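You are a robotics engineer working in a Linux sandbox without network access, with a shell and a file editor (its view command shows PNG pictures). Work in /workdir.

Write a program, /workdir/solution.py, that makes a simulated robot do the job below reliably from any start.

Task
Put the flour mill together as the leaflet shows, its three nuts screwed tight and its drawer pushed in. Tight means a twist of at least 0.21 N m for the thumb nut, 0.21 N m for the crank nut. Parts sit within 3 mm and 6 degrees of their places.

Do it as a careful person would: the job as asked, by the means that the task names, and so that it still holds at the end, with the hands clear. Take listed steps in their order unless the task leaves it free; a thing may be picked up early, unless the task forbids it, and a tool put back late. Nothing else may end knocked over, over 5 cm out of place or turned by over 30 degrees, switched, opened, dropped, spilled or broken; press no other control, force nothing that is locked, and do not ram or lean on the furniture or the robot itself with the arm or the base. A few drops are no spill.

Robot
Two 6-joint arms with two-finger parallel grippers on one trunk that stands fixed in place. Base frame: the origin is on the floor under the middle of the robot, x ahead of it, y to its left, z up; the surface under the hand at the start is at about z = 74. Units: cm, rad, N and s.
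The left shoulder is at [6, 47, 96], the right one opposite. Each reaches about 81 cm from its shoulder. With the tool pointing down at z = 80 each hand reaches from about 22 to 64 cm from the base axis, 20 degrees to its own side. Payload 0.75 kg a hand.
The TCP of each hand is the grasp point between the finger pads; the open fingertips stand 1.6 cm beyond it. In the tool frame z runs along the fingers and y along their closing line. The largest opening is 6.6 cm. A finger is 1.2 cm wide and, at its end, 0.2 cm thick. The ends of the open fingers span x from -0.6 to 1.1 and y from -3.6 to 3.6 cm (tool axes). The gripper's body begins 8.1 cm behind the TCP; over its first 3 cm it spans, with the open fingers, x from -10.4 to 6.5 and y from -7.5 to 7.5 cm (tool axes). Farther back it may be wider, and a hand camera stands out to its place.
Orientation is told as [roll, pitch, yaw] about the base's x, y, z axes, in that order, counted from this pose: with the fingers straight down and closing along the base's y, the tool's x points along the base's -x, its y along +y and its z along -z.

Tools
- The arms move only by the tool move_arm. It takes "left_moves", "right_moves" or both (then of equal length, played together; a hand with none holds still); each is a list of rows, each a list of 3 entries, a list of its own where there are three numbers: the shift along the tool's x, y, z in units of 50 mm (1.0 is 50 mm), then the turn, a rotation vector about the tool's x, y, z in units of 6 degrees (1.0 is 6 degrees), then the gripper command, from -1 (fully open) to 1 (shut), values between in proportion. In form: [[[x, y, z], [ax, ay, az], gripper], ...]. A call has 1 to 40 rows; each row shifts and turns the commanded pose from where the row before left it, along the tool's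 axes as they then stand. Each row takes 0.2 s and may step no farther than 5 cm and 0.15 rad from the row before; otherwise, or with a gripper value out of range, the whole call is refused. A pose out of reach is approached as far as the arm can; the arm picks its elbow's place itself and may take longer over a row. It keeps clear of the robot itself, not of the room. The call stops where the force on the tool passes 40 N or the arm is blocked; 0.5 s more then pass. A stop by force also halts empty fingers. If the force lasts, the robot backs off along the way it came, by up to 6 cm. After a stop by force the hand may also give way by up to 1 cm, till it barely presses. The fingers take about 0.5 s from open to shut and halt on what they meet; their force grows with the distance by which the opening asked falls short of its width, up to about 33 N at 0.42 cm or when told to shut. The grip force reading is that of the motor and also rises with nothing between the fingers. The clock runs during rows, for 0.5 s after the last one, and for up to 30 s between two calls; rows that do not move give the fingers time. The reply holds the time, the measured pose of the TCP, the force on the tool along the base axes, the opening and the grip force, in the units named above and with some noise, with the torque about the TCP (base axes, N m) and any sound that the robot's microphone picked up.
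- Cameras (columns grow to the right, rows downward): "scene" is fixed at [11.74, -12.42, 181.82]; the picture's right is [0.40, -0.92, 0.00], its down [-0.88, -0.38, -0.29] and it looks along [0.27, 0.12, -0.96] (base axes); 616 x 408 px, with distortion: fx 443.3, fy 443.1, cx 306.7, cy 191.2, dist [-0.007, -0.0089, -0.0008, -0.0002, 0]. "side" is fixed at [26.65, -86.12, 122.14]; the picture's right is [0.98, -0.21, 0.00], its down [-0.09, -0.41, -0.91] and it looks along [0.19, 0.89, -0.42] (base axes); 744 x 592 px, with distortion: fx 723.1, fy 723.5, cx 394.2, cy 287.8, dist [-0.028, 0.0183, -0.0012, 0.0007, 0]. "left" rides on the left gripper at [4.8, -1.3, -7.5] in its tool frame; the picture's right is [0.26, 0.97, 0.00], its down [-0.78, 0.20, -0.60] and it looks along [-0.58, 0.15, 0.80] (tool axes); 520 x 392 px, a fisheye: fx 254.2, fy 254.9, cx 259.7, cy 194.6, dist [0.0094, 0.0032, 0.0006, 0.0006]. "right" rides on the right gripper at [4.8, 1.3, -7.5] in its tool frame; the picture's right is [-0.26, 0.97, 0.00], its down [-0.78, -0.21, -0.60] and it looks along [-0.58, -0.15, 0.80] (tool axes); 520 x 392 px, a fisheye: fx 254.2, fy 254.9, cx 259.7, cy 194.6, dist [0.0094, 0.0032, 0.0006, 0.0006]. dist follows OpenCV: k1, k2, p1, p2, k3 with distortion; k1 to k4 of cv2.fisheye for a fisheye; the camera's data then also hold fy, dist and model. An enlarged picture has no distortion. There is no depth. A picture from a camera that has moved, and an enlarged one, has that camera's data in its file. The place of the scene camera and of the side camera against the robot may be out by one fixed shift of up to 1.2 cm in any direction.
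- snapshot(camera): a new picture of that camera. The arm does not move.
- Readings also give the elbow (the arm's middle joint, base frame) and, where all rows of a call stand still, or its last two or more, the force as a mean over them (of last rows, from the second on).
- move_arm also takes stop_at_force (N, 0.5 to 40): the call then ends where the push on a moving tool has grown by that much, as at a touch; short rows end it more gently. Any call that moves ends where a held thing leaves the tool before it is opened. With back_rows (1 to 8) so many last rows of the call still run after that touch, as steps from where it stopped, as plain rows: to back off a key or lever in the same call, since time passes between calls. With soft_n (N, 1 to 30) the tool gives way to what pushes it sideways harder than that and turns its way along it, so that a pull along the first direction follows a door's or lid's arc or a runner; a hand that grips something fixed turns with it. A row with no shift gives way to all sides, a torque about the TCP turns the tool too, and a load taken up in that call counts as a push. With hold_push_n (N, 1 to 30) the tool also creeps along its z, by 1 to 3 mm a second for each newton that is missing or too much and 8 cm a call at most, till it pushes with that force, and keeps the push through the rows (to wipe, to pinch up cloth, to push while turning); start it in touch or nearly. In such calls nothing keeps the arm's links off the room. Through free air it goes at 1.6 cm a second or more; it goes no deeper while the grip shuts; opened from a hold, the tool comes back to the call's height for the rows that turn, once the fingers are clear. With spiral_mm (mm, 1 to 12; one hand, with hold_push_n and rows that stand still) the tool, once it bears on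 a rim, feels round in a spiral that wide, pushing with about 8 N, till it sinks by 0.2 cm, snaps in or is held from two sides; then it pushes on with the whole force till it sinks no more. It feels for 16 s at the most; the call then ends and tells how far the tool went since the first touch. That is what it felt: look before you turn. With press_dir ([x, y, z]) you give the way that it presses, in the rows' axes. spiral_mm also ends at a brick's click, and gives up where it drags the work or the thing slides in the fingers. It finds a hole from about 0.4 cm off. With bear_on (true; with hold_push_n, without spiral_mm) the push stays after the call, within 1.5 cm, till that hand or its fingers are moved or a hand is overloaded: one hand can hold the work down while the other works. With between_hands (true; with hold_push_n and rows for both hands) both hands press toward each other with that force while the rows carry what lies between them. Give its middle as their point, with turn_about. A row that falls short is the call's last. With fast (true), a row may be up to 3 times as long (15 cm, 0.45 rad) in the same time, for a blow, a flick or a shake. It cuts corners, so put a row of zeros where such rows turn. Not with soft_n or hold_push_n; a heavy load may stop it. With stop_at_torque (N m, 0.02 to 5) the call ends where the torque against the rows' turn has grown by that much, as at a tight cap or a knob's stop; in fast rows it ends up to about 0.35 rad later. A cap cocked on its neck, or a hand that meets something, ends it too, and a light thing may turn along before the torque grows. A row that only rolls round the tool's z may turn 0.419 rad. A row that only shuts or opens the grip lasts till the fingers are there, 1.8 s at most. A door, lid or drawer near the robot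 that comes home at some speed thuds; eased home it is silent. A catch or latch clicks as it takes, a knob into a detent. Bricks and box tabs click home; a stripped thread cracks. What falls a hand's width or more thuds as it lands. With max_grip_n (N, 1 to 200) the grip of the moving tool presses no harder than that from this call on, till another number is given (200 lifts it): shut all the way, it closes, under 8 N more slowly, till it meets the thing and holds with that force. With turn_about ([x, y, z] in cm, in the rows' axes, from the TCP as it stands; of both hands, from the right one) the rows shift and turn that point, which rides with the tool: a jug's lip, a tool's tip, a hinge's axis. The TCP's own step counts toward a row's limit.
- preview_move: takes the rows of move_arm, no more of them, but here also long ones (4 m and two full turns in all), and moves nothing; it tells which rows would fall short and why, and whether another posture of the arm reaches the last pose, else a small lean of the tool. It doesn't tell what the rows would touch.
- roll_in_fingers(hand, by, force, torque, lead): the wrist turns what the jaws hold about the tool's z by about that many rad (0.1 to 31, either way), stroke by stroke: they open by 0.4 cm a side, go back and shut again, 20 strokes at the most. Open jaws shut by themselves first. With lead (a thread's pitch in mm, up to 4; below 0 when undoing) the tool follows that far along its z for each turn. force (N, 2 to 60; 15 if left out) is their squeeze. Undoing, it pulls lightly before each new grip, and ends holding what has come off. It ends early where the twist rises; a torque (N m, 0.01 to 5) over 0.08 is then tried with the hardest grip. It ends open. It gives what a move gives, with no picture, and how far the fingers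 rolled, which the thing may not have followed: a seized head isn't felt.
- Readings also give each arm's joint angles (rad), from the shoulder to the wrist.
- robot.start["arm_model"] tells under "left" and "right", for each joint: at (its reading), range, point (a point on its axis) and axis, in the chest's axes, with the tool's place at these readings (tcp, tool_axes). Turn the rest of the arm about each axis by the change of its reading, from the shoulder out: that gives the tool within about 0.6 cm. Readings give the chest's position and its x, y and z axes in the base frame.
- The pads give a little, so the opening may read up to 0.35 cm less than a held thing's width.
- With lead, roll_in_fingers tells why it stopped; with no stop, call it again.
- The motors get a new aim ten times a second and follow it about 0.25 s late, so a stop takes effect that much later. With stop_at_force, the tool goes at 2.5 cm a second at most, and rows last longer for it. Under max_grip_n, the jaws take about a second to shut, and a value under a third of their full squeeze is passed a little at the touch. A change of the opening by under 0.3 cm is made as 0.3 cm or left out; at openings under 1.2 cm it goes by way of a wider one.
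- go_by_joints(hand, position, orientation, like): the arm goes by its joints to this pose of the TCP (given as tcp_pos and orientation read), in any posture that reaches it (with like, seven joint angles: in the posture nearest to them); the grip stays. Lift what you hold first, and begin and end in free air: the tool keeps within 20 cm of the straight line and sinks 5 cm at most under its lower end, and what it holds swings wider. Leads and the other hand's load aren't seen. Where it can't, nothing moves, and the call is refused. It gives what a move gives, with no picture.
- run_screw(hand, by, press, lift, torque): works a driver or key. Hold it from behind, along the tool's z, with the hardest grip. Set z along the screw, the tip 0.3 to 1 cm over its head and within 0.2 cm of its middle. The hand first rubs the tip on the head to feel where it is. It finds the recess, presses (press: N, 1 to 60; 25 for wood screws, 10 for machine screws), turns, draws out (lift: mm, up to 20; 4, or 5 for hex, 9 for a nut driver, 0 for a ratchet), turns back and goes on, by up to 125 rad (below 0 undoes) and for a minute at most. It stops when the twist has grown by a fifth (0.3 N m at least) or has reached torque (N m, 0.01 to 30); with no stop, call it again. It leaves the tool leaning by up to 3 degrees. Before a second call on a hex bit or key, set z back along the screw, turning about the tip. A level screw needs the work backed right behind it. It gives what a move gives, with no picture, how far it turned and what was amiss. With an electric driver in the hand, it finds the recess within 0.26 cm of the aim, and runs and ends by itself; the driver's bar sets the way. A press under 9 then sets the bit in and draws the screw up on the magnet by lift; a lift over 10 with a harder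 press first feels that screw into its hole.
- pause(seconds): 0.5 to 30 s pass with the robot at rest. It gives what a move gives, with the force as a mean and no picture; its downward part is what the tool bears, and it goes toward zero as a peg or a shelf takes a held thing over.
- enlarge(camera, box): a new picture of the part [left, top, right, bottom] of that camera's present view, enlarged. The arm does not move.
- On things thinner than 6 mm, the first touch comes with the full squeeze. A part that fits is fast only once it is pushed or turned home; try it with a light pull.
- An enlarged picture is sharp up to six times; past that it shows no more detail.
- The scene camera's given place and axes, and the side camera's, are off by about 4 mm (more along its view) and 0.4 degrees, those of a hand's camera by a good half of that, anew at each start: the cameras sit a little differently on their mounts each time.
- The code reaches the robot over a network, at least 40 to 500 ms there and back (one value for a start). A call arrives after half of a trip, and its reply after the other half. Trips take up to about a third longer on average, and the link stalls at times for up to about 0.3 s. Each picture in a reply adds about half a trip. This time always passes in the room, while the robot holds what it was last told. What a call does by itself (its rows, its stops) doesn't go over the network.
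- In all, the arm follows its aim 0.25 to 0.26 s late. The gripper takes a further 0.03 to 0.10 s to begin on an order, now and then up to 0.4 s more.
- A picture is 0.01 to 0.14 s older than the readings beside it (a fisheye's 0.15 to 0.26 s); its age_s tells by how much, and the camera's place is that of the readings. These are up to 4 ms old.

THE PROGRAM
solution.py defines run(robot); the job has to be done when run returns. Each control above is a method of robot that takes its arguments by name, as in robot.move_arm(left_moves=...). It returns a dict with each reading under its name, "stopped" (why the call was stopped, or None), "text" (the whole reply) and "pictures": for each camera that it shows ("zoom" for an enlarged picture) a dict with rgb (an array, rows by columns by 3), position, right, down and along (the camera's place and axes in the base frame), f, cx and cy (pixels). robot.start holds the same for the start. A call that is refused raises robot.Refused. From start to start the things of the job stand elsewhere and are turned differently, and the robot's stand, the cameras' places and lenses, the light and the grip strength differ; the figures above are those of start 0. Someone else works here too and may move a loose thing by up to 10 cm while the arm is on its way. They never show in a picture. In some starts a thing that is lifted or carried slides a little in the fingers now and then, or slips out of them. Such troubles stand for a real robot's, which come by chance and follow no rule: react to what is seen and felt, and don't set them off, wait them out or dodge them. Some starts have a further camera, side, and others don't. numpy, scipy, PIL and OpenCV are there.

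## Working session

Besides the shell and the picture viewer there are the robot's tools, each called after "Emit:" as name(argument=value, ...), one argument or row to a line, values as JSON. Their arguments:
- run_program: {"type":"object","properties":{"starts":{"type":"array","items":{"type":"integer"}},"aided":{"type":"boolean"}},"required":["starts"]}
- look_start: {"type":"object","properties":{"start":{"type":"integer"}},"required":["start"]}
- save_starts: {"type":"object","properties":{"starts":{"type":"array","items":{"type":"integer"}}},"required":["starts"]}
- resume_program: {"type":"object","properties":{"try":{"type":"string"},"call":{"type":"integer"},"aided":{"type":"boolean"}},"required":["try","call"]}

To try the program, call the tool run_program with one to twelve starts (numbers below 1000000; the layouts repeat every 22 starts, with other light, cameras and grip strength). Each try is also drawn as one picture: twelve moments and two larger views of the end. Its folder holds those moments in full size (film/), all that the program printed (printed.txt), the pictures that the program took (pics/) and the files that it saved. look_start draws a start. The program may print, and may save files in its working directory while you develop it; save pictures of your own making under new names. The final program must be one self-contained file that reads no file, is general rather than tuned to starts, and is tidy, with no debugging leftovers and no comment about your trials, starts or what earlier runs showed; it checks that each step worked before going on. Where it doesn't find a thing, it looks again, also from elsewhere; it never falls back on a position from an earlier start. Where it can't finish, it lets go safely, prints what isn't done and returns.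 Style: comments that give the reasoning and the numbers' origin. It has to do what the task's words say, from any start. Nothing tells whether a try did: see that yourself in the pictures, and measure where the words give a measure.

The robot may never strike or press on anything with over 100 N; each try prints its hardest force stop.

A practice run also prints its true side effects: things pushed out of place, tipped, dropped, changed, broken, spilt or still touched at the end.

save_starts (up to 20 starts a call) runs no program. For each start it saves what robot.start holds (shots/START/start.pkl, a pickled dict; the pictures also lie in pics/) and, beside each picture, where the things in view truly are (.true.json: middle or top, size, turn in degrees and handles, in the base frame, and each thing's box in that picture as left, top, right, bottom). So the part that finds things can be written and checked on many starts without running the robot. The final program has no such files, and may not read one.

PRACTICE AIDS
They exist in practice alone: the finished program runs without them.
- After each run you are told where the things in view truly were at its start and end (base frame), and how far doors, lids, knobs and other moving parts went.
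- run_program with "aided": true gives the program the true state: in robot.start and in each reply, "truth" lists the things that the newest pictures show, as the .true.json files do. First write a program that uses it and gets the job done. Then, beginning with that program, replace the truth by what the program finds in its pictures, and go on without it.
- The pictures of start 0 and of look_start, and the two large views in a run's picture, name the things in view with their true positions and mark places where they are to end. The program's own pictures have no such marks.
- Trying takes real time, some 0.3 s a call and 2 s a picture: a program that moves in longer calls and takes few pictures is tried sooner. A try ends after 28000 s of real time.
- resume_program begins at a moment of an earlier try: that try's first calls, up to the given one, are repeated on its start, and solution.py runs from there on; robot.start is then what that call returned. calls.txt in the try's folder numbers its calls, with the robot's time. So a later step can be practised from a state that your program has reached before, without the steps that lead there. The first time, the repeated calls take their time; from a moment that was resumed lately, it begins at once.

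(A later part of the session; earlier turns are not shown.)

```bash
cd /workdir; cat src/81_find.py; cat src/90_job.py
```

```text
# ---------------------------------------------------------------------------
# Finding things: their outlines and colours are slid over a picture, and the
# best guesses are checked in enlargements
# ---------------------------------------------------------------------------

KIT = ["base", "board", "leaflet", "housing", "drawer", "crank", "hopper", "bridge", "burr", "crank nut",
       "spindle", "spacer", "spacer", "bushing", "bushing", "thumb nut", "thumb nut"]
# The board's pegs, holes and battens, as the places of the parts' feet in its axes.
BOARD_TOP = 2.0
SLOTS = {"bushing": [(-3, 0, BOARD_TOP), (-9, 0, BOARD_TOP)], "spacer": [(-3, 7.5, BOARD_TOP), (-9, 7.5, BOARD_TOP)],
         "burr": [(4.5, -0.5, BOARD_TOP)], "crank nut": [(9, -7, BOARD_TOP)], "spindle": [(7, 7, 0.4)],
         "bridge": [(-3, -7.5, 2.7)]}
# Colours against the table's, as logarithms: brightness, red over green, green over blue; and their spread.
BLACK = (-0.9, -0.05, -0.08), (0.4, 0.15, 0.2)
STEEL = (-0.3, 0.05, 0.05), (0.6, 0.25, 0.3)      # it mirrors what is around it
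RED = (-0.8, 1.1, 0.1), (0.7, 0.45, 0.3)
COLOURS = {"base": BLACK, "housing": BLACK, "bridge": BLACK, "crank nut": BLACK, "hopper": RED, "crank": RED,
           "burr": STEEL, "spindle": STEEL, "spacer": STEEL,
           "board": ((-0.15, 0.2, 0.35), (0.35, 0.12, 0.17)), "drawer": ((-0.55, 0.28, 0.35), (0.5, 0.17, 0.2)),
           "thumb nut": ((-0.1, 0.12, 0.8), (0.6, 0.17, 0.35)), "bushing": ((0.35, -0.02, 0), (0.3, 0.12, 0.17)),
           "leaflet": ((0.4, -0.03, -0.05), (0.3, 0.12, 0.2))}
AREA = (24, 78), (-70, 56)      # x and y: what the arms can reach of the table, and the leaflet behind it
GUESSED = sigmas((0.5, 0.5, 0.6), (0.5, 0.5, 4))


def spots(xs, ys, spacing):
    xs, ys = (np.linspace(low, high, math.ceil((high - low) / spacing) + 1) for low, high in (xs, ys))
    return np.array(block(xs, ys, (TABLE,)))


def colours_at(picture, points):
    """The colours at those of the points in the room that are in the picture."""
    seen = apply(inverse(picture.camera.pose), points)
    pixels = picture.project(seen)
    x, y = np.round(pixels[picture.holds(pixels) & (seen[:, 2] > 0)]).astype(int).T
    return picture.rgb[y, x].astype(np.float32)


def likeness(rgb, white, kind):
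    red, green, blue = np.moveaxis(np.log((rgb + 6.0) / (white + 6.0)), -1, 0)
    middle, spread = COLOURS[kind]
    off = (np.stack([(red + green + blue) / 3, red - green, green - blue], -1) - middle) / spread
    return np.exp(-0.5 * np.square(off).sum(-1)).astype(np.float32)


class Search:
    """Looking for things in what one camera sees from where it is now."""

    def __init__(self, world, name):
        self.world, self.name = world, name
        self.whole = world.shoot(name)
        # Most of the area near the robot is bare table, whatever the light.
        self.white = np.median(colours_at(self.whole, spots((32, 56), (-45, 20), 1.0)), 0)

    def ground(self, place):
        """The height of what is under a place: the table or the board."""
        on_board = any(board.known and (np.abs(apply(inverse(board.pose), place)[:2]) < (12.5, 11)).all()
                       for board in self.world.all("board"))
        return TABLE + BOARD_TOP * on_board

    def is_taken(self, thing, T):
        """Whether a known thing fills this place."""
        points = apply(T, thing.cloud[::3])
        for other in self.world.things:
            if other.known and other.kind != "board" and norm(other.pose[:3, 3] - T[:3, 3]) < 30:
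                apart = cKDTree(apply(other.pose, other.cloud)).query(points, distance_upper_bound=1)[0]
                if np.mean(apart < 0.5) > 0.25:
                    return True
        return False

    def slid(self, picture, colour, thing, T, reach):
        """The best score within `reach` cm of a pose, and the pose that has it."""
        eye = picture.camera.pose
        seen, shrink = inverse(eye) @ T, picture.width // colour.shape[1]
        middle = apply(seen, thing.mesh.middle)
        scale = picture.f / norm(middle)
        points, directions = outline(picture, thing.mesh, seen, None, max(2.0, 0.12 * scale * thing.mesh.radius), 100)
        if len(points) < 12:
            return 0.0, T
        edges, steps = slide_scores(picture, *in_picture(picture, seen, points, directions), reach * scale, shrink)
        inside = picture.project(apply(seen, thing.cloud[::len(thing.cloud) // 40 + 1]))
        scores = edges * (0.1 + slide([colour] * len(inside), inside, reach * scale, shrink)[0])
        row, column = np.unravel_index(scores.argmax(), scores.shape)
        ray = eye[:3, :3] @ picture.ray(picture.project(middle) + steps[[column, row]])
        before = apply(eye, middle)
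        return float(scores.max()), shifted(T, eye[:3, 3] + ray * (before[2] - eye[2, 3]) / min(ray[2], -0.05) - before)

    def colour_layer(self, picture, thing):
        """Where the picture has the thing's colour; shrunk so that a pixel is a twentieth of the thing's radius."""
        scale = picture.f / (picture.camera.pose[2, 3] - TABLE)
        shrink = int(np.clip(scale * thing.mesh.radius / 20, 1, 4))
        size = picture.width // shrink, picture.height // shrink
        return likeness(cv2.resize(picture.rgb, size, interpolation=cv2.INTER_AREA), self.white, thing.kind)

    def in_slots(self, thing):
        colour = self.colour_layer(self.whole, thing)
        return [self.slid(self.whole, colour, thing, spun(board.pose, turn) @ pose(slot), 0.4)
                for board in self.world.all("board") if board.known
                for slot in SLOTS.get(thing.kind, ()) for turn in turns(2)]

    def anywhere(self, picture, thing):
        """Guesses from tiles so small that the thing looks alike all over each."""
        colour, mesh, eye = self.colour_layer(picture, thing), thing.mesh, picture.camera.pose
        tile = (eye[2, 3] - TABLE) / 10 + mesh.radius / 4
        fold = 2 if thing.kind == "base" else KINDS[thing.kind].fold
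        yaws = np.arange(0, 2 * math.pi / fold, 2 * math.pi if fold == ROUND else max(0.6 / mesh.radius, 0.07))
        if thing.kind == "leaflet":      # it faces the robot
            yaws = np.arange(-110, -69, 4) * DEG
        guesses = []
        for spot in spots(*AREA, tile):
            spot[2] = self.ground(spot)
            around = spot + mesh.middle * UP + spots((-tile, tile), (-tile, tile), 0.4) * (1, 1, 0)
            if likeness(colours_at(picture, around), self.white, thing.kind).sum() * 0.4 ** 2 < 0.3 * mesh.radius:
                continue
            for yaw in yaws:
                score, T = self.slid(picture, colour, thing, flat(*spot, yaw) @ pose(-mesh.middle * (1, 1, 0)), 0.7 * tile)
                middle = apply(T, mesh.middle)
                rise = self.ground(middle) - spot[2]
                guesses.append((score, shifted(T, rise * (eye[:3, 3] - middle) / (eye[2, 3] - middle[2]))))
        return guesses

    def check(self, thing, guesses, most=3):
        """Enlarge the best guesses; True if the thing is at one of them."""
        world, found, tried = self.world, [], []
        for score, T in sorted(guesses, key=lambda guess: -guess[0])[:300]:
            if len(tried) == most or found and (found[0][0] > 0.55 or score < 0.6 * tried[0][0]):
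                break
            if any(is_alike(thing, T, other) for _, other in tried) or self.is_taken(thing, T):
                continue
            tried.append((score, T))
            thing.reset(None, T, GUESSED)
            picture = world.close_up(self.name, thing, border=1.5)
            match = picture and fit(picture, thing.mesh, thing.seen_from(picture.camera)[0], thing.wander(GUESSED),
                                    world.screens(picture.camera, thing))
            if match:
                colours = colours_at(picture, apply(T @ twist(match.twist), thing.cloud))
                colour = likeness(colours, self.white, thing.kind).mean()
                note('    guess', thing.kind, T[:3, 3], round(yaw_of(T) / DEG), 'score %.3f merit %.2f colour %.2f n %d' % (score, merit(match), colour, match.count))
                if merit(match) > 0.36 and colour > 0.15:
                    found = sorted(found + [(merit(match), T, picture, match)], key=lambda hit: -hit[0])
        if found:
            _, T, picture, match = found[0]
            # The guess came from the same camera, so only the height is known beforehand.
            doubt = 0.01 if T[2, 3] < TABLE + 0.1 else 0.05
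            thing.reset(None, T, sigmas((10, 10, doubt), (0.1, 0.1, 1 if KINDS[thing.kind].fold == ROUND else 20)))
            world.accept(picture, thing, match)
            thing.known = True
        return thing.known

    def run(self):
        """First in the whole picture, then in enlargements of one stretch of the table after another."""
        world = self.world
        for thing in world.missing():
            self.check(thing, self.in_slots(thing), 2) or self.check(thing, self.anywhere(self.whole, thing))
        if world.missing() and not self.whole.camera.arm:
            pictures = [world.shoot(self.name, spots((x - 13, x + 13), (y - 13, y + 13), 6.5))
                        for x, y, _ in spots((34, 54), (-58, 44), 21)]
            for thing in world.missing():
                self.check(thing, [guess for picture in pictures if picture for guess in self.anywhere(picture, thing)], 4)


def is_alike(thing, A, B):
    """Whether two poses are one guess."""
    turn = wrap(yaw_of(A) - yaw_of(B), 2 * math.pi / KINDS[thing.kind].fold)
    return norm(apply(A, thing.mesh.middle) - apply(B, thing.mesh.middle)) < 1.5 and abs(turn) < 15 * DEG


def lookout(arm, target):
    """A pose well above everything, from which the hand's camera looks toward a place on the table."""
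    way = (target - arm.shoulder) * (1, 1, 0)
    place = arm.shoulder + unit(way) * np.clip(norm(way) - 16, 25, 50)
    return pose((*place[:2], 101), tool_axes(math.atan2(way[1], way[0]), 8 * DEG))


def opening_is_behind(world, pictures):
    """From above the base's ends look alike. Its back is all wood; its front has wood at the sides only."""
    base = world.base
    eyes = [unit(apply(inverse(base.pose), picture.camera.pose[:3, 3]))[1] for picture in pictures]
    best = int(np.argmax(np.abs(eyes)))
    side = math.copysign(5.2, eyes[best])

    def redness(xs):
        red, _, blue = colours_at(pictures[best], apply(base.pose, block(xs, (side,), (2.2, 2.8, 3.4, 4.0)))).T
        return np.median((red - blue) / (red + blue + 20))
    note('    redness', round(eyes[best], 2), redness((-1.5, -0.7, 0, 0.7, 1.5)), redness((-5.5, -4.5, 4.5, 5.5)))
    is_wall = redness((-1.5, -0.7, 0, 0.7, 1.5)) > 0.6 * redness((-5.5, -4.5, 4.5, 5.5))
    return is_wall == (side < 0)


def get_bearings(world):
    """Let each hand see the base from afar, which takes out most of its arm's error before it goes near anything."""
    pictures = []
    for arm in world.arms:
        park(world, world.other(arm))
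        arm.grip(WIDEST)
        travel(world, arm, lookout(arm, world.base.pose[:3, 3]))
        picture, seen = survey(world, arm, 48)
        if not seen.get(world.base):
            confirm(world, arm, world.base)
        pictures.append(picture)
    if opening_is_behind(world, pictures):
        world.base.relabel(math.pi)


def find_all(world):
    """Find whatever is not known: from the fixed cameras, and then with the hands' cameras from above."""
    if not world.things:
        world.base = [world.add(kind, KINDS[kind].mesh()) for kind in KIT][0]
    if not world.missing():
        return
    facing = yaw_of(world.base.pose)
    park(world, *world.arms)
    for thing in world.things:     # one thing that has been moved may not be the only one
        if thing.known and thing.parent is None and world.look("scene", thing, PUSHED[:1]) is False:
            thing.known = False
    for name in ("scene", "side"):
        if world.missing() and name in world.cameras:
            Search(world, name).run()
    for y in (0, -25, 25, -50, 45):
        arm = world.arms[y < 0]
        if world.missing():
            park(world, world.other(arm))
            travel(world, arm, lookout(arm, np.array((44.0, y, TABLE))))
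            survey(world, arm, 48)
            Search(world, arm.side).run()
    for thing in world.missing():
        if thing.kind not in ("board", "leaflet"):     # the job can be done without these
            raise Trouble(f"the {thing.kind} is nowhere to be seen")
        world.things.remove(thing)
    if world.table is None:
        points = np.concatenate([apply(thing.pose, thing.cloud) for thing in world.things if thing.kind != "leaflet"])
        world.table = ConvexHull(points[:, :2])
        # Next to the kit, on the right, stands another one that is up to 11 cm high.
        world.fence = np.array(block(np.arange(26, 70.0), points[:, 1].min() - (5.5, 7, 9, 12), np.arange(TABLE, 86.0)))
    elif abs(wrap(yaw_of(world.base.pose) - facing)) > math.pi / 2:
        world.base.relabel(math.pi)
# ---------------------------------------------------------------------------
# The job
# ---------------------------------------------------------------------------

# The leaflet's steps. seat: the part's foot in the base's axes, from the heights of what lies under it;
# gates: how far above that it meets the tip of a stud, a shoulder or a hole; low: where the hand lets go.
Step = collections.namedtuple("Step", "name kind seat gates low", defaults=(0.0,))
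STEPS = [
    Step("lower bushing", "bushing", (0, 0, 5.75), [1.05]),
    Step("spindle", "spindle", (0, 0, 5.85), [1.8]),
    Step("cone burr", "burr", (0, 0, 8.2), [13.15, 2.45]),
    Step("burr housing", "housing", (0, 0, PLATE_TOP), [12.2]),
    Step("first spacer", "spacer", (STUD_X, 0, 7.56), [11.44]),
    Step("second spacer", "spacer", (-STUD_X, 0, 7.56), [11.44]),
    Step("hopper", "hopper", (0, 0, 10.72), [10.6, 0.68]),
    Step("bridge", "bridge", (0, 0, 16.36), [5.0, 2.64]),
    Step("upper bushing", "bushing", (0, 0, 16.31), [5.04, 1.05]),
    Step("first thumb nut", "thumb nut", (-STUD_X, 0, 17.36), [1.64], 0.65),
    Step("second thumb nut", "thumb nut", (STUD_X, 0, 17.36), [1.64], 0.65),
    Step("crank", "crank", (0, 0, CRANK_FOOT), [3.05, 1.77]),
    Step("crank nut", "crank nut", (0, 0, 20.3), [1.05], 0.65),
    Step("drawer", "drawer", (0, -2.16, 1.2), [9.5], 4.2),
]
TRIES = 6


class Fitting:
    """One step of the leaflet, with what is known about it from one try to the next."""

    def __init__(self, world, step):
        self.world, self.step = world, step
        self.thing = self.way = None
        self.on = False
        self.axes = pose(R=rot((math.pi / 2, 0, 0))) if step.kind == "drawer" else np.eye(4)
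        self.fold = {"crank": 4, "crank nut": ROUND}.get(step.kind, KINDS[step.kind].fold)

    @property
    def seat(self):
        world, yaw = self.world, 0.0
        if self.step.kind == "spindle":  # its square is set so that either hand can bring the crank straight on
            left, right = (apply(inverse(world.base.pose), arm.shoulder) for arm in world.arms)
            yaw = np.angle(sum(np.exp(4j * math.atan2(y, x)) for x, y, _ in (left, right))) / 4
        elif self.step.kind in ("burr", "crank"):
            yaw = yaw_of(world.all("spindle")[0].local)
        return flat(*self.step.seat, yaw)

    @property
    def course(self):
        """The pose at which the hand lets go, and the shift from there to where the way begins."""
        frame, step = self.world.base.pose @ self.seat, self.step
        out = (frame @ self.axes)[:3, 2]
        return shifted(frame, step.low * out), (step.gates[0] + 2.5 - step.low) * out

    def choose(self):
        """Of two like parts, the one that is easier to bring; the one on this stud's side is preferred."""
        world = self.world
        loose = [thing for thing in world.all(self.step.kind) if thing.parent is None]
        if len(loose) == 1:
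            return loose[0]
        there = both(world, loose[0], *self.course)

        def worth(thing):
            plan = best_plan(both(world, thing, thing.pose), there)
            aside = apply(inverse(world.base.pose), thing.pose[:3, 3])[0]
            return (plan.ease if plan else -20) + 0.01 * self.step.seat[0] * aside
        return max(loose, key=worth)

    def way_for(self, arm, turn):
        # The drawer has 0.4 cm of room above it; it is carried in at half of that.
        return Way(self.world, arm, raised(spun(self.seat, turn), 0.2 * (self.step.kind == "drawer")), self.axes)

    def take_up(self):
        """Get the part into a hand, and onto its way."""
        world, thing, gate = self.world, self.thing, self.step.gates[0]
        if thing.parent is world.base:    # it is stuck on its way
            here = both(world, thing, thing.pose, 0 * UP)
            plan = best_plan(here, here)
            if not plan:
                raise Trouble(f"no hand can get at the {thing.kind}")
            take(world, thing, plan, 0 * UP)
            now = yaw_of(inverse(world.base.pose @ self.seat) @ thing.pose)
            self.way = self.way_for(plan.arm, now - wrap(now, 2 * math.pi / self.fold))
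            return
        if thing.parent is not None and not self.way.is_open(self.step.low, gate + 2.5):
            put_down(world, thing.parent, free_places(world, thing)[0])    # it has slid, and needs a new hold
        if thing.parent is None:
            self.way = self.way_for(*fetch(world, thing, *self.course, self.fold))
        self.way.approach(gate)
        if not self.way.is_open(self.step.low, gate + 1.0):
            raise Trouble(f"the {thing.kind} has slid in the fingers")

    def put_on(self):
        world, thing, step = self.world, self.thing, self.step
        self.take_up()
        way = self.way
        pass_gates(way, step.gates)
        if "nut" in step.kind:   # it stops where its thread takes
            way.sink(step.low - 0.1, 0.5, 3.0)
        else:
            work_down(way, step.low + 0.25, 1.5, 6.0)
            way.go(step.low - 0.1, push=2.0 * (step.low == 0))
        note('   seat', way.offset[:3], way.offset[3:] / DEG)
        if not let_go(world, way.arm, world.base):
            thing.known = False
            raise Trouble(f"the {thing.kind} is not seen in its place")
        self.check()

    def check(self):
        """The part is to sit within 3 mm and 6 degrees; once seen there, it is known to rest on its seat."""
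        thing, step = self.thing, self.step
        x, y, height = apply(inverse(self.seat @ self.axes), thing.local[:3, 3])
        note('   check', step.name, round(x, 2), round(y, 2), round(height, 2), round(lean_of(thing.local) / DEG, 1), round(yaw_of(thing.local) / DEG))
        if math.hypot(x, y) > 0.5 or lean_of(thing.local) > 8 * DEG or height > step.low + (0.5 if step.low else 0.25):
            raise Trouble(f"the {thing.kind} is not home")
        place = apply(self.seat @ self.axes, (0, 0, height if step.low else 0))
        thing.reset(self.world.base, flat(*place, yaw_of(thing.local)), sigmas(0.03, (0.25, 0.25, 2)))
        if step.kind == "crank":
            seat_crank(self.world, thing, yaw_of(thing.local), 2)
        self.on = True

    def secure(self):
        world, thing, kind = self.world, self.thing, self.step.kind
        if kind == "thumb nut":
            tighten_thumb_nut(world, thing, self.seat)
        elif kind == "crank nut":
            tighten_crank_nut(world, thing, self.seat)
        elif kind == "drawer":
            push_drawer(world, thing, self.seat)
        if "nut" in kind:
            thing.local = self.seat
        if kind not in ("spindle", "crank"):     # these two go on turning
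            world.absorb(thing)

    def sort_out(self):
        """After a mishap: get the hands free of the work, and learn where the part is now."""
        world, thing, way = self.world, self.thing, self.way
        for arm in world.arms:
            if arm.held and holds_still(world, arm):
                if way and way.arm is arm and norm(way.offset[:2]) < 1.5 and way.height < self.step.gates[0] + 1.0:
                    way.aside = np.zeros(3)
                    way.go(self.step.gates[0] + 1.5)
                continue
            if arm.held:
                arm.held.hang_on(None)
                arm.held.known, arm.held = False, None
            get_clear(world, arm)
        if thing and not thing.known and way and not self.on:
            self.seek_on_way()

    def seek_on_way(self):
        """A part that left the fingers over its place has slid down to its seat, or to one of its gates."""
        world, thing, way = self.world, self.thing, self.way
        for name in (way.arm.side, "side", "scene"):
            for height in [self.step.low] + self.step.gates if name in world.cameras else []:
                thing.reset(world.base, way.seat @ self.axes @ pose(height * UP) @ inverse(self.axes), SLID[0])
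                if world.look(name, thing, SLID[1:]) and thing.support > 0.45:
                    thing.known = True
                    return
        thing.hang_on(None)

    def attempt(self):
        find_all(self.world)
        if not self.thing or self.thing.parent is None:
            self.thing = self.choose()
        if not self.on and self.thing.parent is self.world.base:
            with contextlib.suppress(Trouble):
                self.check()
        if not self.on:
            self.put_on()
        self.secure()


def holds_still(world, arm):
    """Whatever keeps the fingers apart is still between them, however it has slid."""
    arm.grip(0)
    if arm.gap < 0.15:
        return False
    world.look(arm.side, arm.held, [(2.5 ** 2) * slip for slip in map(arm.held.wander, slips(arm))], 2.0)
    return True


def get_clear(world, arm):
    """Open an empty hand, and draw it back from whatever it is near."""
    if arm.opening == 0:
        arm.grip(arm.gap + 1.5)
    if Space(world, arm).hand_room(arm.pose, arm.q, arm.gap) < 1.0:
        arm.follow(arm.line(raised(backed(arm.pose, 3.0), 0.5), 0.6), free=False)


def keep_at(name, attempt, sort_out):
    for left in range(TRIES - 1, -1, -1):
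        try:
            if left < TRIES - 1:
                sort_out()
            return attempt()
        except Trouble as trouble:
            if not left:
                raise
            print(f"{name}: {trouble}; trying again")


def prepare(world):
    """Fold the arms away, out of the cameras' view, and learn how the hands' cameras sit."""
    for arm in world.arms:
        arm.rest()
        arm.follow(joint_line(arm.q, arm.need(rest_pose(arm))))     # up and outward, over everything
        world.set_camera(arm)


def leave(world):
    """Set down whatever is still in a hand, and take the hands away."""
    for arm in world.arms:
        with contextlib.suppress(Trouble, IndexError):
            if arm.held:
                put_down(world, arm, free_places(world, arm.held)[0])
        with contextlib.suppress(Trouble):
            if not arm.held:
                get_clear(world, arm)
                park(world, arm)


def run(robot):
    world, to_do = World(robot), list(STEPS)

    def all_clear():
        for arm in world.arms:
            get_clear(world, arm)
        find_all(world)

    try:
        prepare(world)
        keep_at("base", lambda: (find_all(world), get_bearings(world), place_base(world)), all_clear)
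        while to_do:
            note('#####', to_do[0].name, world)
            fitting = Fitting(world, to_do[0])
            keep_at(to_do[0].name, fitting.attempt, fitting.sort_out)
            to_do.pop(0)
        keep_at("crank", lambda: turn_crank(world, world.all("crank")[0], 0.0, 2.5 * DEG), all_clear)
        print("The mill is put together.")
    except Trouble as trouble:
        print(f"Stopped: {trouble}. Not done: {', '.join(step.name for step in to_do) or 'aligning the crank'}.")
    leave(world)
```

```bash
cd /workdir; export OMP_NUM_THREADS=1; cat dev/testfind.py dev/emu.py dev/dry.py dev/lib.py; (for i in 1 2 3 4 5; do python3 dev/testfind.py $i > logs/tf_$i.txt 2>&1; done) > /dev/null 2>&1 &
(for i in 6 7 8 9 10; do python3 dev/testfind.py $i > logs/tf_$i.txt 2>&1; done) > /dev/null 2>&1 &
```

```text
import sys; sys.path.insert(0,'/workdir/dev')
from emu import *
lib.park=lambda *a:None
def no(*a): raise Trouble('travel')
lib.travel=no
for s in map(int,sys.argv[1:]):
    r=Emu(s,side=False); w=World(r); t0=time.process_time(); print('=====',s)
    try: find_all(w)
    except Trouble as e: print('TROUBLE',e)
    off=[]
    for th in w.things:
        c=[t for t in r.truth if NAMES.get(t['name'])==th.kind]
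        if not th.known: print('  MISSING',th.kind); continue
        if not c: print('  ',th.kind,th.pose[:3,3],yaw_of(th.pose)/DEG); continue
        t=min(c,key=lambda t:norm(true_pose(t)[:3,3]-th.pose[:3,3])); T=true_pose(t); f=2 if th.kind=='base' else KINDS[th.kind].fold
        off.append((th.kind,th.pose[:3,3]-T[:3,3],0 if f==ROUND else wrap(yaw_of(th.pose)-yaw_of(T),2*math.pi/f)/DEG))
    m=np.median([o[1] for o in off],0); print('  common',m,'time %.0f'%(time.process_time()-t0),'pictures',r.n)
    for k,d,a in off:
        if norm(d-m)>0.45 or abs(a)>3: print('  OFF',k,d-m,round(a))
"""A robot that stands still, made from saved tiles."""
import sys; sys.path.insert(0,'/workdir/dev')
import lib
from lib import *
def unpack(d):
    d=dict(d); d['rgb']=cv2.imdecode(d.pop('jpg'),1); return d
class Emu:
    def __init__(s,seed,side=True):
        d=s.d=pickle.load(open(f'/workdir/data/{seed}.pkl','rb')); s.truth=list(d['truth'].values()); s.n=0; s.clock=0
        s.shots={k:unpack(v) for k,v in d['shots'].items() if side or k!='side'}; s.tiles={k:[unpack(t) for t in v] for k,v in d['tiles'].items()}
        s.start=dict(d['start'],**d['reply']); s.start['pictures']=s.shots
    def snapshot(s,camera): s.n+=1; return dict(pictures={camera:s.shots[camera]})
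    def pause(s,seconds): return s.start
    def enlarge(s,camera,box):
        s.n+=1; raw=s.shots[camera]; L=Picture(raw); x0,y0,x1,y1=box
        k=min(L.width/(x1-x0),L.height/(y1-y0)); f=L.f*k; r=L.ray(np.array([(x0+x1)/2,(y0+y1)/2])); c=np.array([L.width,L.height])/2-f*r[:2]/r[2]
        u,v=np.meshgrid(np.arange(L.width),np.arange(L.height)); X,Y=(u-c[0])/f,(v-c[1])/f
        px=L.project(np.stack([X,Y,np.ones_like(X)],-1)).astype(np.float32); out=cv2.remap(raw['rgb'],px,None,cv2.INTER_CUBIC)
        for t in s.tiles.get(camera,[]):
            px=np.stack([X*t['f']+t['cx'],Y*t['f']+t['cy']],-1).astype(np.float32); h,w=t['rgb'].shape[:2]
            ok=(px>2).all(-1)&(px<(w-3,h-3)).all(-1)
            if ok.any(): out[ok]=cv2.remap(cv2.GaussianBlur(t['rgb'],(0,0),0.45*t['f']/f) if t['f']>1.3*f else t['rgb'],px,None,cv2.INTER_CUBIC)[ok]
        return dict(pictures=dict(zoom={**{k:raw[k] for k in('position','right','down','along')},'rgb':out,'f':f,'cx':c[0],'cy':c[1]}))
"""The whole program without physics: the arms go where they are told."""
import sys; sys.path.insert(0,'/workdir/dev')
import lib, layouts, traceback
from lib import *
class Fake:
    def __init__(s,start): s.start=start; s.clock=0
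def dry(seed,verbose=True):
    start=pickle.load(open(f'/workdir/shots/{seed}/start.pkl','rb')); truth=layouts.truth_of(seed)
    truth=list(truth.values()) if isinstance(truth,dict) else truth
    W={}
    def follow(s,path,free=True,push=None,point=None):
        s.q=np.array(path[-1]); s._pose=None; s.aim=s.q.copy(); s.robot.clock+=0.2*len(path)+0.8
        nut=[t for t in W['w'].things if 'nut' in t.kind and t.parent is W['w'].base]
        s.reply=dict(s.reply); s.reply[s.side+'_moment']=[0,0,0.5*(s.opening==0 and any(t.local[2,3]<{'thumb nut':17.37,'crank nut':20.31}[t.kind] for t in nut))]
    def inch(s,way,point,free=True): follow(s,[s.need(shifted(s.pose,way))])
    def grip(s,opening,**k): s.opening=min(opening,WIDEST); s.gap=s.opening; s.robot.clock+=1.5
    Arm.follow,Arm.inch,Arm.grip=follow,inch,grip
    Arm.rest=Arm.relax=Arm.settle=lambda s:None
    World.shoot=lambda s,*a,**k:1
    def see(s,p,t,moves=()): t.support=1; return True
    World.see=see; World.set_camera=lambda s,a:None
    def shut(arm,thing,width): arm.opening=0; arm.gap=width
    lib.shut_on=shut; lib.has_width=lambda a,w:True
    def find(w):
        W['w']=w
        if not w.things:
            truth_find(w,list(truth))
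            b=w.base.pose
            for dx in (-10.4,-2.4,5.6):
                p=w.add('pusher',pusher_mesh()); p.reset(None,flat(b[0,3]+dx,b[1,3]-61.8,76),ON_TABLE); p.known=True
        for t in w.things: t.known=True
    lib.find_all=find; lib.TRIES=1
    t0=[time.process_time()]
    def note(*a):
        if a[0].strip().split()[0] in ('take','aside','base','swing','crank','#####'):
            if a[0]=='#####': a=(a[1],)
            print('  ',*[x.round(0) if isinstance(x,np.ndarray) else x for x in a],'(%.0fs)'%(time.process_time()-t0[0]),flush=True); t0[0]=time.process_time()
    lib.note=note
    _W=World.__init__
    def init(s,r): _W(s,r); W['w']=s
    World.__init__=init
    print('=== layout',seed); r=Fake(start)
    try: lib.run(r)
    except Exception: traceback.print_exc(file=sys.stdout)
    World.__init__=_W
    print('clock',r.clock)
if __name__=='__main__':
    for s in sys.argv[1:]: dry(int(s))
"""Development: loads src/*.py into one namespace, with logging hooks."""
import glob, os, pickle, sys, time, json
for _f in sorted(glob.glob('/workdir/src/*.py')): exec(compile(open(_f).read(),_f,'exec'))
np.set_printoptions(precision=2,suppress=True,linewidth=200)
cv2.setNumThreads(1)
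NAMES={'flour mill base':'base','bushing':'bushing','spindle':'spindle','cone burr':'burr','burr housing':'housing','hopper':'hopper','spacer':'spacer','bridge bar':'bridge','crank':'crank','thumb nut':'thumb nut','crank nut':'crank nut','flour drawer':'drawer','mill parts board':'board'}
def true_pose(t):
    T=flat(t['centre'][0],t['centre'][1],t['foot_top_z'][0],t['yaw']*DEG)
    return T@pose((-4.89,0,0)) if t['name']=='crank' else T
def draw(pic,items,gamma=0.6):
    im=np.uint8(255*(pic.rgb/255.)**gamma).copy()
    for px,col in items:
        for x,y in px: cv2.circle(im,(int(round(x*16)),int(round(y*16))),10,col,-1,cv2.LINE_AA,4)
    return im
class Counted:
    """Counts calls, keeps the newest truth."""
    def __init__(s,robot,n=0): s._r=robot; s.n=n; s.start=robot.start; s.Refused=robot.Refused; s.truth={}; s.clock=0
    def __getattr__(s,name):
        if name.startswith('_'): raise AttributeError(name)
        f=getattr(s._r,name)
        def call(**kw):
            s.n+=1; r=f(**kw); s.clock=r.get('clock',s.clock)
            if 'truth' in r: s.last_truth=r['truth']
            return r
        return call
    def __getstate__(s): return dict(n=s.n,start=None,truth={},clock=s.clock)
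LOG=dict(fits=[],pic=None,n=0,robot=None,items=[],text=[])
_fit=fit
def flush():
    if LOG['pic'] is not None and LOG['items']:
        os.makedirs('ov',exist_ok=True); im=draw(LOG['pic'],LOG['items'])
        for k,t in enumerate(LOG['text']): cv2.putText(im,t,(3,12+13*k),0,0.42,(255,0,255),1,cv2.LINE_AA)
        cv2.imwrite('ov/%04d.jpg'%LOG['n'],im[...,::-1])
    LOG['items']=[]; LOG['text']=[]
def prior_key(name): return LOG['n'],name
def fit(picture,mesh,T,prior,screens):
    t0=time.process_time(); m=_fit(picture,mesh,T,prior,screens)
    if LOG['robot'] is None: return m
    if picture is not LOG['pic']: flush(); LOG['pic']=picture; LOG['n']=LOG['robot'].n
    name=getattr(mesh,'name','fingers')
    if m is None: return m
    T1=T@twist(m.twist); p,d=outline(picture,mesh,T1,screens,5)
    if LOG.get('last')==prior_key(name) and LOG['items'] and m.support<LOG['sup']+0.04 and norm(T[:3,3]-LOG['T'][:3,3])<0.01: return m
    LOG['T']=T
    LOG['items'].append((picture.project(apply(T1,p)),(0,255,0) if m.support>0.3 else (255,0,0)))
    LOG['text'].append('%d %s sup %.2f odd %.1f'%(LOG['n'],name,m.support,m.oddness))
    print('   fit %d %-9s %s f%4d sup %.2f odd %.1f n %4d d'%(LOG['n'],name,picture.camera.name[:2],picture.f,m.support,m.oddness,m.count),np.r_[m.twist[:3]*10,m.twist[3:]/DEG].round(1),'%.2fs'%(time.process_time()-t0))
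    LOG['last']=prior_key(name); LOG['sup']=m.support
    if m.support>0.25:
        os.makedirs('fits',exist_ok=True)
        if picture.camera.arm: pickle.dump(dict(name=name,T=T1,prior=prior,screens=None if screens is None else screens.astype(np.float32),pic={k:getattr(picture,k) for k in ('f','fy','centre','model','dist','told')},png=cv2.imencode('.jpg',picture.rgb,[1,97])[1]),open('fits/%04d_%s.pkl'%(LOG['n'],name.replace(' ','')),'wb'))
    return m
import atexit; atexit.register(flush)
def save(world,tag,**more):
    flush(); os.makedirs('state',exist_ok=True); n=world.robot.n
    pickle.dump((world,more),open('state/%04d_%s.pkl'%(n,tag),'wb')); print('== saved',n,tag,'clock',world.robot.clock)
def load(path,robot):
    world,more=pickle.load(open(path,'rb')); r=world.robot; r._r=robot; r.start=robot.start; r.Refused=robot.Refused; LOG['robot']=r
    for a in world.arms: a.take(robot.start) if a.side+'_tcp_pos' in robot.start else None
    return world,more
def show_truth(world,*things):
    tr=world.robot.snapshot(camera='side' if 'side' in world.cameras else 'scene').get('truth',[])
    for th in things:
        c=apply(th.pose,th.mesh.middle); cand=[t for t in tr if NAMES.get(t['name'])==th.kind]
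        if not cand: print('   truth: no',th.kind); continue
        t=min(cand,key=lambda t:norm(c-t['centre'])); print('   truth',th.kind,t['centre'],'yaw',t['yaw'],'tilt',t['tilt'],'| belief',c,'yaw %.1f tilt %.1f'%(yaw_of(th.pose)/DEG,lean_of(th.pose)/DEG))

def note(*args):
    if args and isinstance(args[-1],World):
        w=args[-1]; print(*args[:-1],'clock',getattr(w.robot,'clock',0),flush=True)
        if isinstance(w.robot,Counted): save(w,args[1].replace(' ','_'))
    else: print(*args,flush=True)
_add=World.add
def _named(self,kind,mesh):
    mesh.name=kind; return _add(self,kind,mesh)
World.add=_named
_joined=Mesh.joined
def _j(self,other,T):
    m=_joined(self,other,T); m.name='mill'; return m
Mesh.joined=_j
NAMES['flour mill leaflet']='leaflet'
def truth_find(w,truth=None):
    """Stand-in for find_all."""
    if w.things and all(t.known for t in w.things): return
    if truth is None:
        park(w,*[a for a in w.arms if not a.held])
        truth=w.robot.snapshot(camera='scene')['truth']
    truth=[t for t in truth if t['name'] in NAMES]
    if not w.things:
        if isinstance(w.robot,Counted): truth+=[t for t in w.robot.start['truth'] if t['name'] in NAMES and t['name'] not in [u['name'] for u in truth]]
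        for t in truth: w.add(NAMES[t['name']],KINDS[NAMES[t['name']]].mesh())
        w.base=w.all('base')[0]
        if not w.all('leaflet'):
            b=[t for t in truth if NAMES[t['name']]=='base'][0]; w.add('leaflet',leaflet_mesh())
            truth.append(dict(name='flour mill leaflet',centre=[b['centre'][0]+18.5,b['centre'][1]-19,0],foot_top_z=[74,0],yaw=-90,tilt=0))
    for th in w.things:
        if th.known: continue
        c=[t for t in truth if NAMES[t['name']]==th.kind and not any(o.known and norm(o.pose[:3,3]-true_pose(t)[:3,3])<1 for o in w.all(th.kind)) and t['foot_top_z'][0]<77]
        if not c or c[0]['tilt']>10: raise Trouble('truth: %s is lost %s'%(th.kind,c))
        th.reset(None,true_pose(c[0]),sigmas((.3,.3,.01),(.05,.05,1.5))); th.known=True
    if w.table is None: w.table=ConvexHull(np.concatenate([apply(t.pose,t.cloud)[:,:2] for t in w.things if t.kind!='leaflet']+[[(w.base.pose[0,3]+dx,w.base.pose[1,3]-60) for dx in (-15,10)]]))
if 'find_all' not in globals(): find_all=truth_find
```

```bash
cd /workdir; cat src/60_world.py src/45_belief.py
```

```text
# ---------------------------------------------------------------------------
# Seeing: fitting the shapes to pictures, and keeping track of everything
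# ---------------------------------------------------------------------------

def search(picture, points, directions, T, root):
    """The twist, within the prior whose root is given, at which the edges match the picture best.

    All shifts in the picture are tried at once, for a few steps along the two ways in which the
    prior changes the outline most.
    """
    pixels, normals = in_picture(picture, T, points, directions)
    flow = np.stack([pixel_slopes(picture, T, points, np.tile(axis, (len(points), 1))) @ root
                     for axis in np.eye(2)], 1)
    shift = flow.mean(0)
    spread = shift @ shift.T + np.eye(2)
    _, size, modes = np.linalg.svd(np.einsum("nk,nkj->nj", normals, flow - shift), full_matrices=False)
    size /= math.sqrt(len(points))
    reach = min(3.5 * math.sqrt(np.linalg.eigvalsh(spread)[1]), 0.6 * picture.width)
    if reach < 5 and size[0] < 1.5:
        return np.zeros(6), 1
    shrink = int(np.clip(max(reach / 30, size[0] / 4, size[1] / 2) + 1, 1, max(1, pixels.std(0).min() / 6)))
    counts = [min(int(2.5 * s / (2.0 * shrink) + 0.5), most) for s, most in zip(size, (7, 2))]
    few = slice(None, None, len(points) // 200 + 1)
    best = -np.inf, None
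    for a, b in itertools.product(*[np.linspace(-2.5, 2.5, 2 * n + 1) if n else (0,) for n in counts]):
        trial, turned = in_picture(picture, T @ twist(root @ (a * modes[0] + b * modes[1])), points, directions)
        trial += pixels.mean(0) - trial.mean(0)
        scores, steps = slide_scores(picture, trial[few], turned[few], reach, shrink)
        grid = np.stack(np.meshgrid(steps, steps), -1)
        scores = scores - 0.003 * (a * a + b * b + (grid @ np.linalg.inv(spread) * grid).sum(-1))
        if scores.max() > best[0]:
            best = scores.max(), trial + grid.reshape(-1, 2)[scores.argmax()]
    x = np.zeros(6)
    A = flow.reshape(-1, 6) / (shrink * math.sqrt(len(points) / 20))
    for _ in range(3):
        rest = best[1] - picture.project(apply(T @ twist(root @ x), points))
        x += np.linalg.solve(A.T @ A + np.eye(6), A.T @ rest.ravel() / (shrink * math.sqrt(len(points) / 20)) - x)
    return root @ x, shrink


Match = collections.namedtuple("Match", "twist slopes surprise support oddness count")


def fit(picture, mesh, T, prior, screens):
    """Fit a mesh, expected at T in the camera's axes. None if too little of it is in view."""
    root = np.linalg.cholesky(prior + np.diag(sigmas(0.003, 0.01) ** 2))
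    scale = picture.f / norm(apply(T, mesh.middle))          # pixels to the cm
    spacing = float(np.clip(0.1 * scale, 2.0, 5.0))
    points, directions = outline(picture, mesh, T, screens, spacing)
    if len(points) < 20:
        return None
    x, shrink = search(picture, points, directions, T, root)
    fine = max(0.8, 0.012 * scale)                           # the shapes are good to about 0.12 mm
    stiffness = np.linalg.inv(root @ root.T)
    for sigma in np.geomspace(max(2.0 * shrink, 2.2 * fine), fine, 4):
        start = T @ twist(x)
        points, directions = outline(picture, mesh, start, screens, spacing)
        if len(points) < 20:
            return None
        pixels, normals = in_picture(picture, start, points, directions)
        offsets, clearness = picture.edges_across(pixels, normals, max(4.0, 3 * sigma))
        J, change = pixel_slopes(picture, start, points, normals), np.zeros(6)
        for _ in range(4):
            found, sure = snap(offsets, clearness, J @ change, sigma)
            # Neighbours err alike: all points together count as 30 independent ones at most.
            weights = sure * min(0.3, 30 / (sure.sum() + 1e-9)) / min(sigma, 2 * fine) ** 2
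            H, g = J.T @ (J * weights[:, None]), J.T @ (weights * found)
            change = np.linalg.solve(H + stiffness, g - stiffness @ x)
        before, x = x, untwist(twist(x) @ twist(change))
    values, vectors = np.linalg.eigh(root.T @ H @ root)
    values = np.sqrt(np.maximum(values, 1e-9))
    A = (vectors * values).T @ np.linalg.inv(root)
    surprise = A @ (x - change) + (vectors / values).T @ root.T @ g
    return Match(x, A, surprise, float(sure.mean()), math.sqrt(x @ stiffness @ x), len(points))


def merit(match):
    """The share of the edges that were found, less a toll for a pose that is far from the expected one."""
    return match.support - 0.03 * max(0.0, match.oddness - 3.5)


class Thing(Frame):
    def __init__(self, belief, kind, mesh):
        super().__init__(belief, None, np.eye(4), np.ones(6))
        self.kind, self.mesh, self.cloud = kind, mesh, mesh.cloud(0.45)
        self.known = False


class Camera(Frame):
    def __init__(self, belief, name, data, arm=None):
        self.name, self.lens, self.arm = name, Picture(data), arm
        if arm:
            self.told = inverse(shifted(chain(arm.q)[0], arm.shoulder)) @ self.lens.told
            super().__init__(belief, arm, self.told, sigmas((0.16, 0.16, 0.3), 0.25))
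        else:
            super().__init__(belief, None, self.lens.told, sigmas((0.6, 0.6, 0.9), 0.45))


ON_TABLE = sigmas((0.02, 0.02, 0.01), (0.05, 0.05, 0.1))


class World:
    def __init__(self, robot):
        self.robot, self.belief = robot, Belief()
        self.arms = [Arm(robot, self.belief, side) for side in ("left", "right")]
        self.cameras = {name: Camera(self.belief, name, data, next((a for a in self.arms if a.side == name), None))
                        for name, data in robot.start["pictures"].items()}
        self.things, self.base = [], None
        self.table = None                 # the hull of all that has been seen to stand on it
        self.fence = np.zeros((0, 3))     # beyond it stand other people's things

    def add(self, kind, mesh):
        self.things.append(Thing(self.belief, kind, mesh))
        return self.things[-1]

    def absorb(self, part):
        """A part that sits for good becomes a piece of the mill."""
        self.base.mesh = self.base.mesh.joined(part.mesh, part.local)
        self.base.cloud = np.concatenate([self.base.cloud, apply(part.local, part.cloud)])
        self.things.remove(part)

    def all(self, kind):
        return [thing for thing in self.things if thing.kind == kind]

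    def missing(self):
        return [thing for thing in self.things if not thing.known]

    def on_table(self, points):
        return (points @ self.table.equations[:, :2].T + self.table.equations[:, 2]).max() < 2.0

    def other(self, arm):
        return self.arms[arm is self.arms[0]]

    def shoot(self, name, points=None, border=0.0):
        """A new picture; given points in the room, an enlargement of where they are (None if out of view)."""
        camera = self.cameras[name]
        lens = camera.lens
        for arm in self.arms:
            arm.settle()
        if points is None:
            data = self.robot.snapshot(camera=name)["pictures"][name]
        else:
            seen = apply(inverse(camera.pose), points)
            pixels = lens.project(seen)
            inside = (seen[:, 2] > 0) & lens.holds(pixels, 0)
            if inside.sum() < 5:
                return None
            pad = border * lens.f / np.linalg.norm(seen[inside], axis=1).min() + 2
            low, high = pixels[inside].min(0) - pad, pixels[inside].max(0) + pad
            half = np.maximum((high - low) / 2, lens.height / 12)   # sharp up to six times
            box = np.clip([(low + high) / 2 - half, (low + high) / 2 + half], 0, (lens.width, lens.height))
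            if lens.model == "fisheye" and half.max() > 150:  # hardly larger than the whole picture
                return self.shoot(name)
            data = self.robot.enlarge(camera=name, box=[int(round(v)) for v in box.ravel()])["pictures"]["zoom"]
        picture = Picture(data)
        picture.camera = camera
        if camera.arm:
            camera.arm.read(picture.told @ inverse(camera.told))
        return picture

    def screens(self, camera, thing):
        """The triangles of all that may hide the thing, in the camera's axes."""
        view = inverse(camera.pose)
        middle = apply(view @ thing.pose, thing.mesh.middle)
        pieces = [(t.mesh, t.pose) for t in self.things if t.known and t is not thing]
        for arm in self.arms:
            pieces.append((finger_mesh(round(arm.gap, 2)), arm.pose))
            if arm is not camera.arm:
                pieces += [(arm.palm, arm.pose), (link_mesh(arm.q), pose(arm.shoulder))]
        triangles = [np.zeros((0, 3, 3))]
        for mesh, T in pieces:
            centre = apply(view @ T, mesh.middle)
            share = np.clip(centre @ middle / (middle @ middle), 0, 1)
            if norm(centre - share * middle) < mesh.radius + thing.mesh.radius + 2:
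                triangles.append(apply(view @ T, mesh.triangles))
        return np.concatenate(triangles)

    def match(self, picture, thing, wider=None):
        T, J = thing.seen_from(picture.camera)
        prior = J @ self.belief.cov @ J.T
        if wider is not None:
            prior = prior + thing.wander(wider)
        return fit(picture, thing.mesh, T, prior, self.screens(picture.camera, thing))

    def see(self, picture, thing, moves=()):
        """Take in what the picture shows of the thing. False if it is not there, None if out of view.

        `moves` are spreads, ever wider, by which it may have moved unseen. One of them is taken
        where it explains the picture clearly better.
        """
        best, moved = self.match(picture, thing) if picture else None, None
        if best is None:
            return None
        for spread in moves:
            if merit(best) > 0.68:    # as good as it gets
                break
            other = self.match(picture, thing, spread)
            if other and merit(other) > merit(best) + 0.05:
                best, moved = other, spread
        if merit(best) < 0.36:
            return False
        if moved is not None:
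            thing.loosen(moved)
        self.accept(picture, thing, best)
        return True

    def accept(self, picture, thing, match):
        self.belief.update(match.slopes @ thing.seen_from(picture.camera)[1], match.surprise, np.eye(6))
        thing.support = match.support

    def close_up(self, name, *things, border=0.8):
        return self.shoot(name, np.concatenate([apply(t.pose, t.cloud[::5]) for t in things]), border)

    def look(self, name, thing, moves=(), border=0.8):
        return self.see(self.close_up(name, thing, border=border), thing, moves)

    def set_camera(self, arm):
        """Learn how the hand's camera sits on its mount from where it sees the fingers."""
        camera = self.cameras[arm.side]
        for opening in (WIDEST, 3.0):
            arm.grip(opening)
            picture = self.shoot(arm.side, apply(arm.pose, block((-1, 1.3), (-opening / 2 - 0.7, opening / 2 + 0.7), (-1.5, 1.6))))
            T = inverse(camera.local)
            J = np.zeros((6, len(self.belief.cov)))
            J[:, camera.index] = -adjoint(camera.local)
            match = fit(picture, finger_mesh(round(arm.gap, 2), -2.5), T, J @ self.belief.cov @ J.T, None)
            if match and match.support > 0.3:
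                self.belief.update(match.slopes @ J, match.surprise, np.eye(6))
# ---------------------------------------------------------------------------
# Belief: one Kalman filter over the poses of parts and cameras and over the
# arms' hidden errors. Whatever a picture shows thus also improves the rest.
# ---------------------------------------------------------------------------

class Belief:
    def __init__(self):
        self.cov = np.zeros((0, 0))
        self.owners = []

    def add(self, owner, spread):
        index = np.arange(len(self.cov), len(self.cov) + len(spread))
        self.cov = np.pad(self.cov, (0, len(spread)))
        self.cov[index, index] = np.square(spread)
        self.owners.append((owner, index))
        return index

    def forget(self, index, spread):
        self.cov[index] = self.cov[:, index] = 0
        self.cov[index, index] = np.square(spread)

    def update(self, slopes, surprise, noise):
        shared = self.cov @ slopes.T
        gain = np.linalg.solve(slopes @ shared + noise, shared.T).T
        self.cov = self.cov - gain @ shared.T
        self.cov = (self.cov + self.cov.T) / 2
        change = gain @ surprise
        for owner, index in self.owners:
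            owner.nudge(change[index])


class Frame:
    """An uncertain pose that rides on its parent, or stands in the room."""

    def __init__(self, belief, parent, local, spread):
        self.belief, self.parent, self.local = belief, parent, local
        self.index = belief.add(self, spread)

    @property
    def pose(self):
        return self.parent.pose @ self.local if self.parent else self.local

    def slopes(self):
        """The twist of this frame for each of the belief's errors."""
        if self.parent:
            J = adjoint(inverse(self.local)) @ self.parent.slopes()
        else:
            J = np.zeros((6, len(self.belief.cov)))
        J[:, self.index] += np.eye(6)
        return J

    def seen_from(self, other):
        """This frame's pose in the other's axes, and its slopes."""
        T = inverse(other.pose) @ self.pose
        return T, self.slopes() - adjoint(inverse(T)) @ other.slopes()

    def nudge(self, change):
        self.local = self.local @ twist(change)

    def wander(self, spread):
        """The covariance of a move whose spread is given in the room's axes; or already as a covariance."""
        if np.ndim(spread) == 2:
            return spread
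        A = np.kron(np.eye(2), self.pose[:3, :3].T)
        return A @ np.diag(np.square(spread)) @ A.T

    def loosen(self, spread):
        """Allow for an unseen move."""
        self.belief.cov[np.ix_(self.index, self.index)] += self.wander(spread)

    def relabel(self, turn):
        """Take axes that are turned about z: a symmetric part looks the same in them."""
        self.local = spun(self.local, turn)
        self._carry(adjoint(flat(0, 0, 0, -turn)) @ np.eye(len(self.belief.cov))[self.index])

    def reset(self, parent, local, spread):
        self.parent, self.local = parent, local
        self.belief.forget(self.index, spread)

    def hang_on(self, parent):
        """From now on ride on this parent, or stand in the room."""
        self.local, J = self.seen_from(parent) if parent else (self.pose, self.slopes())
        self.parent = parent
        self._carry(J)

    def _carry(self, slopes):
        A = np.eye(len(self.belief.cov))
        A[self.index] = slopes
        self.belief.cov = A @ self.belief.cov @ A.T
```

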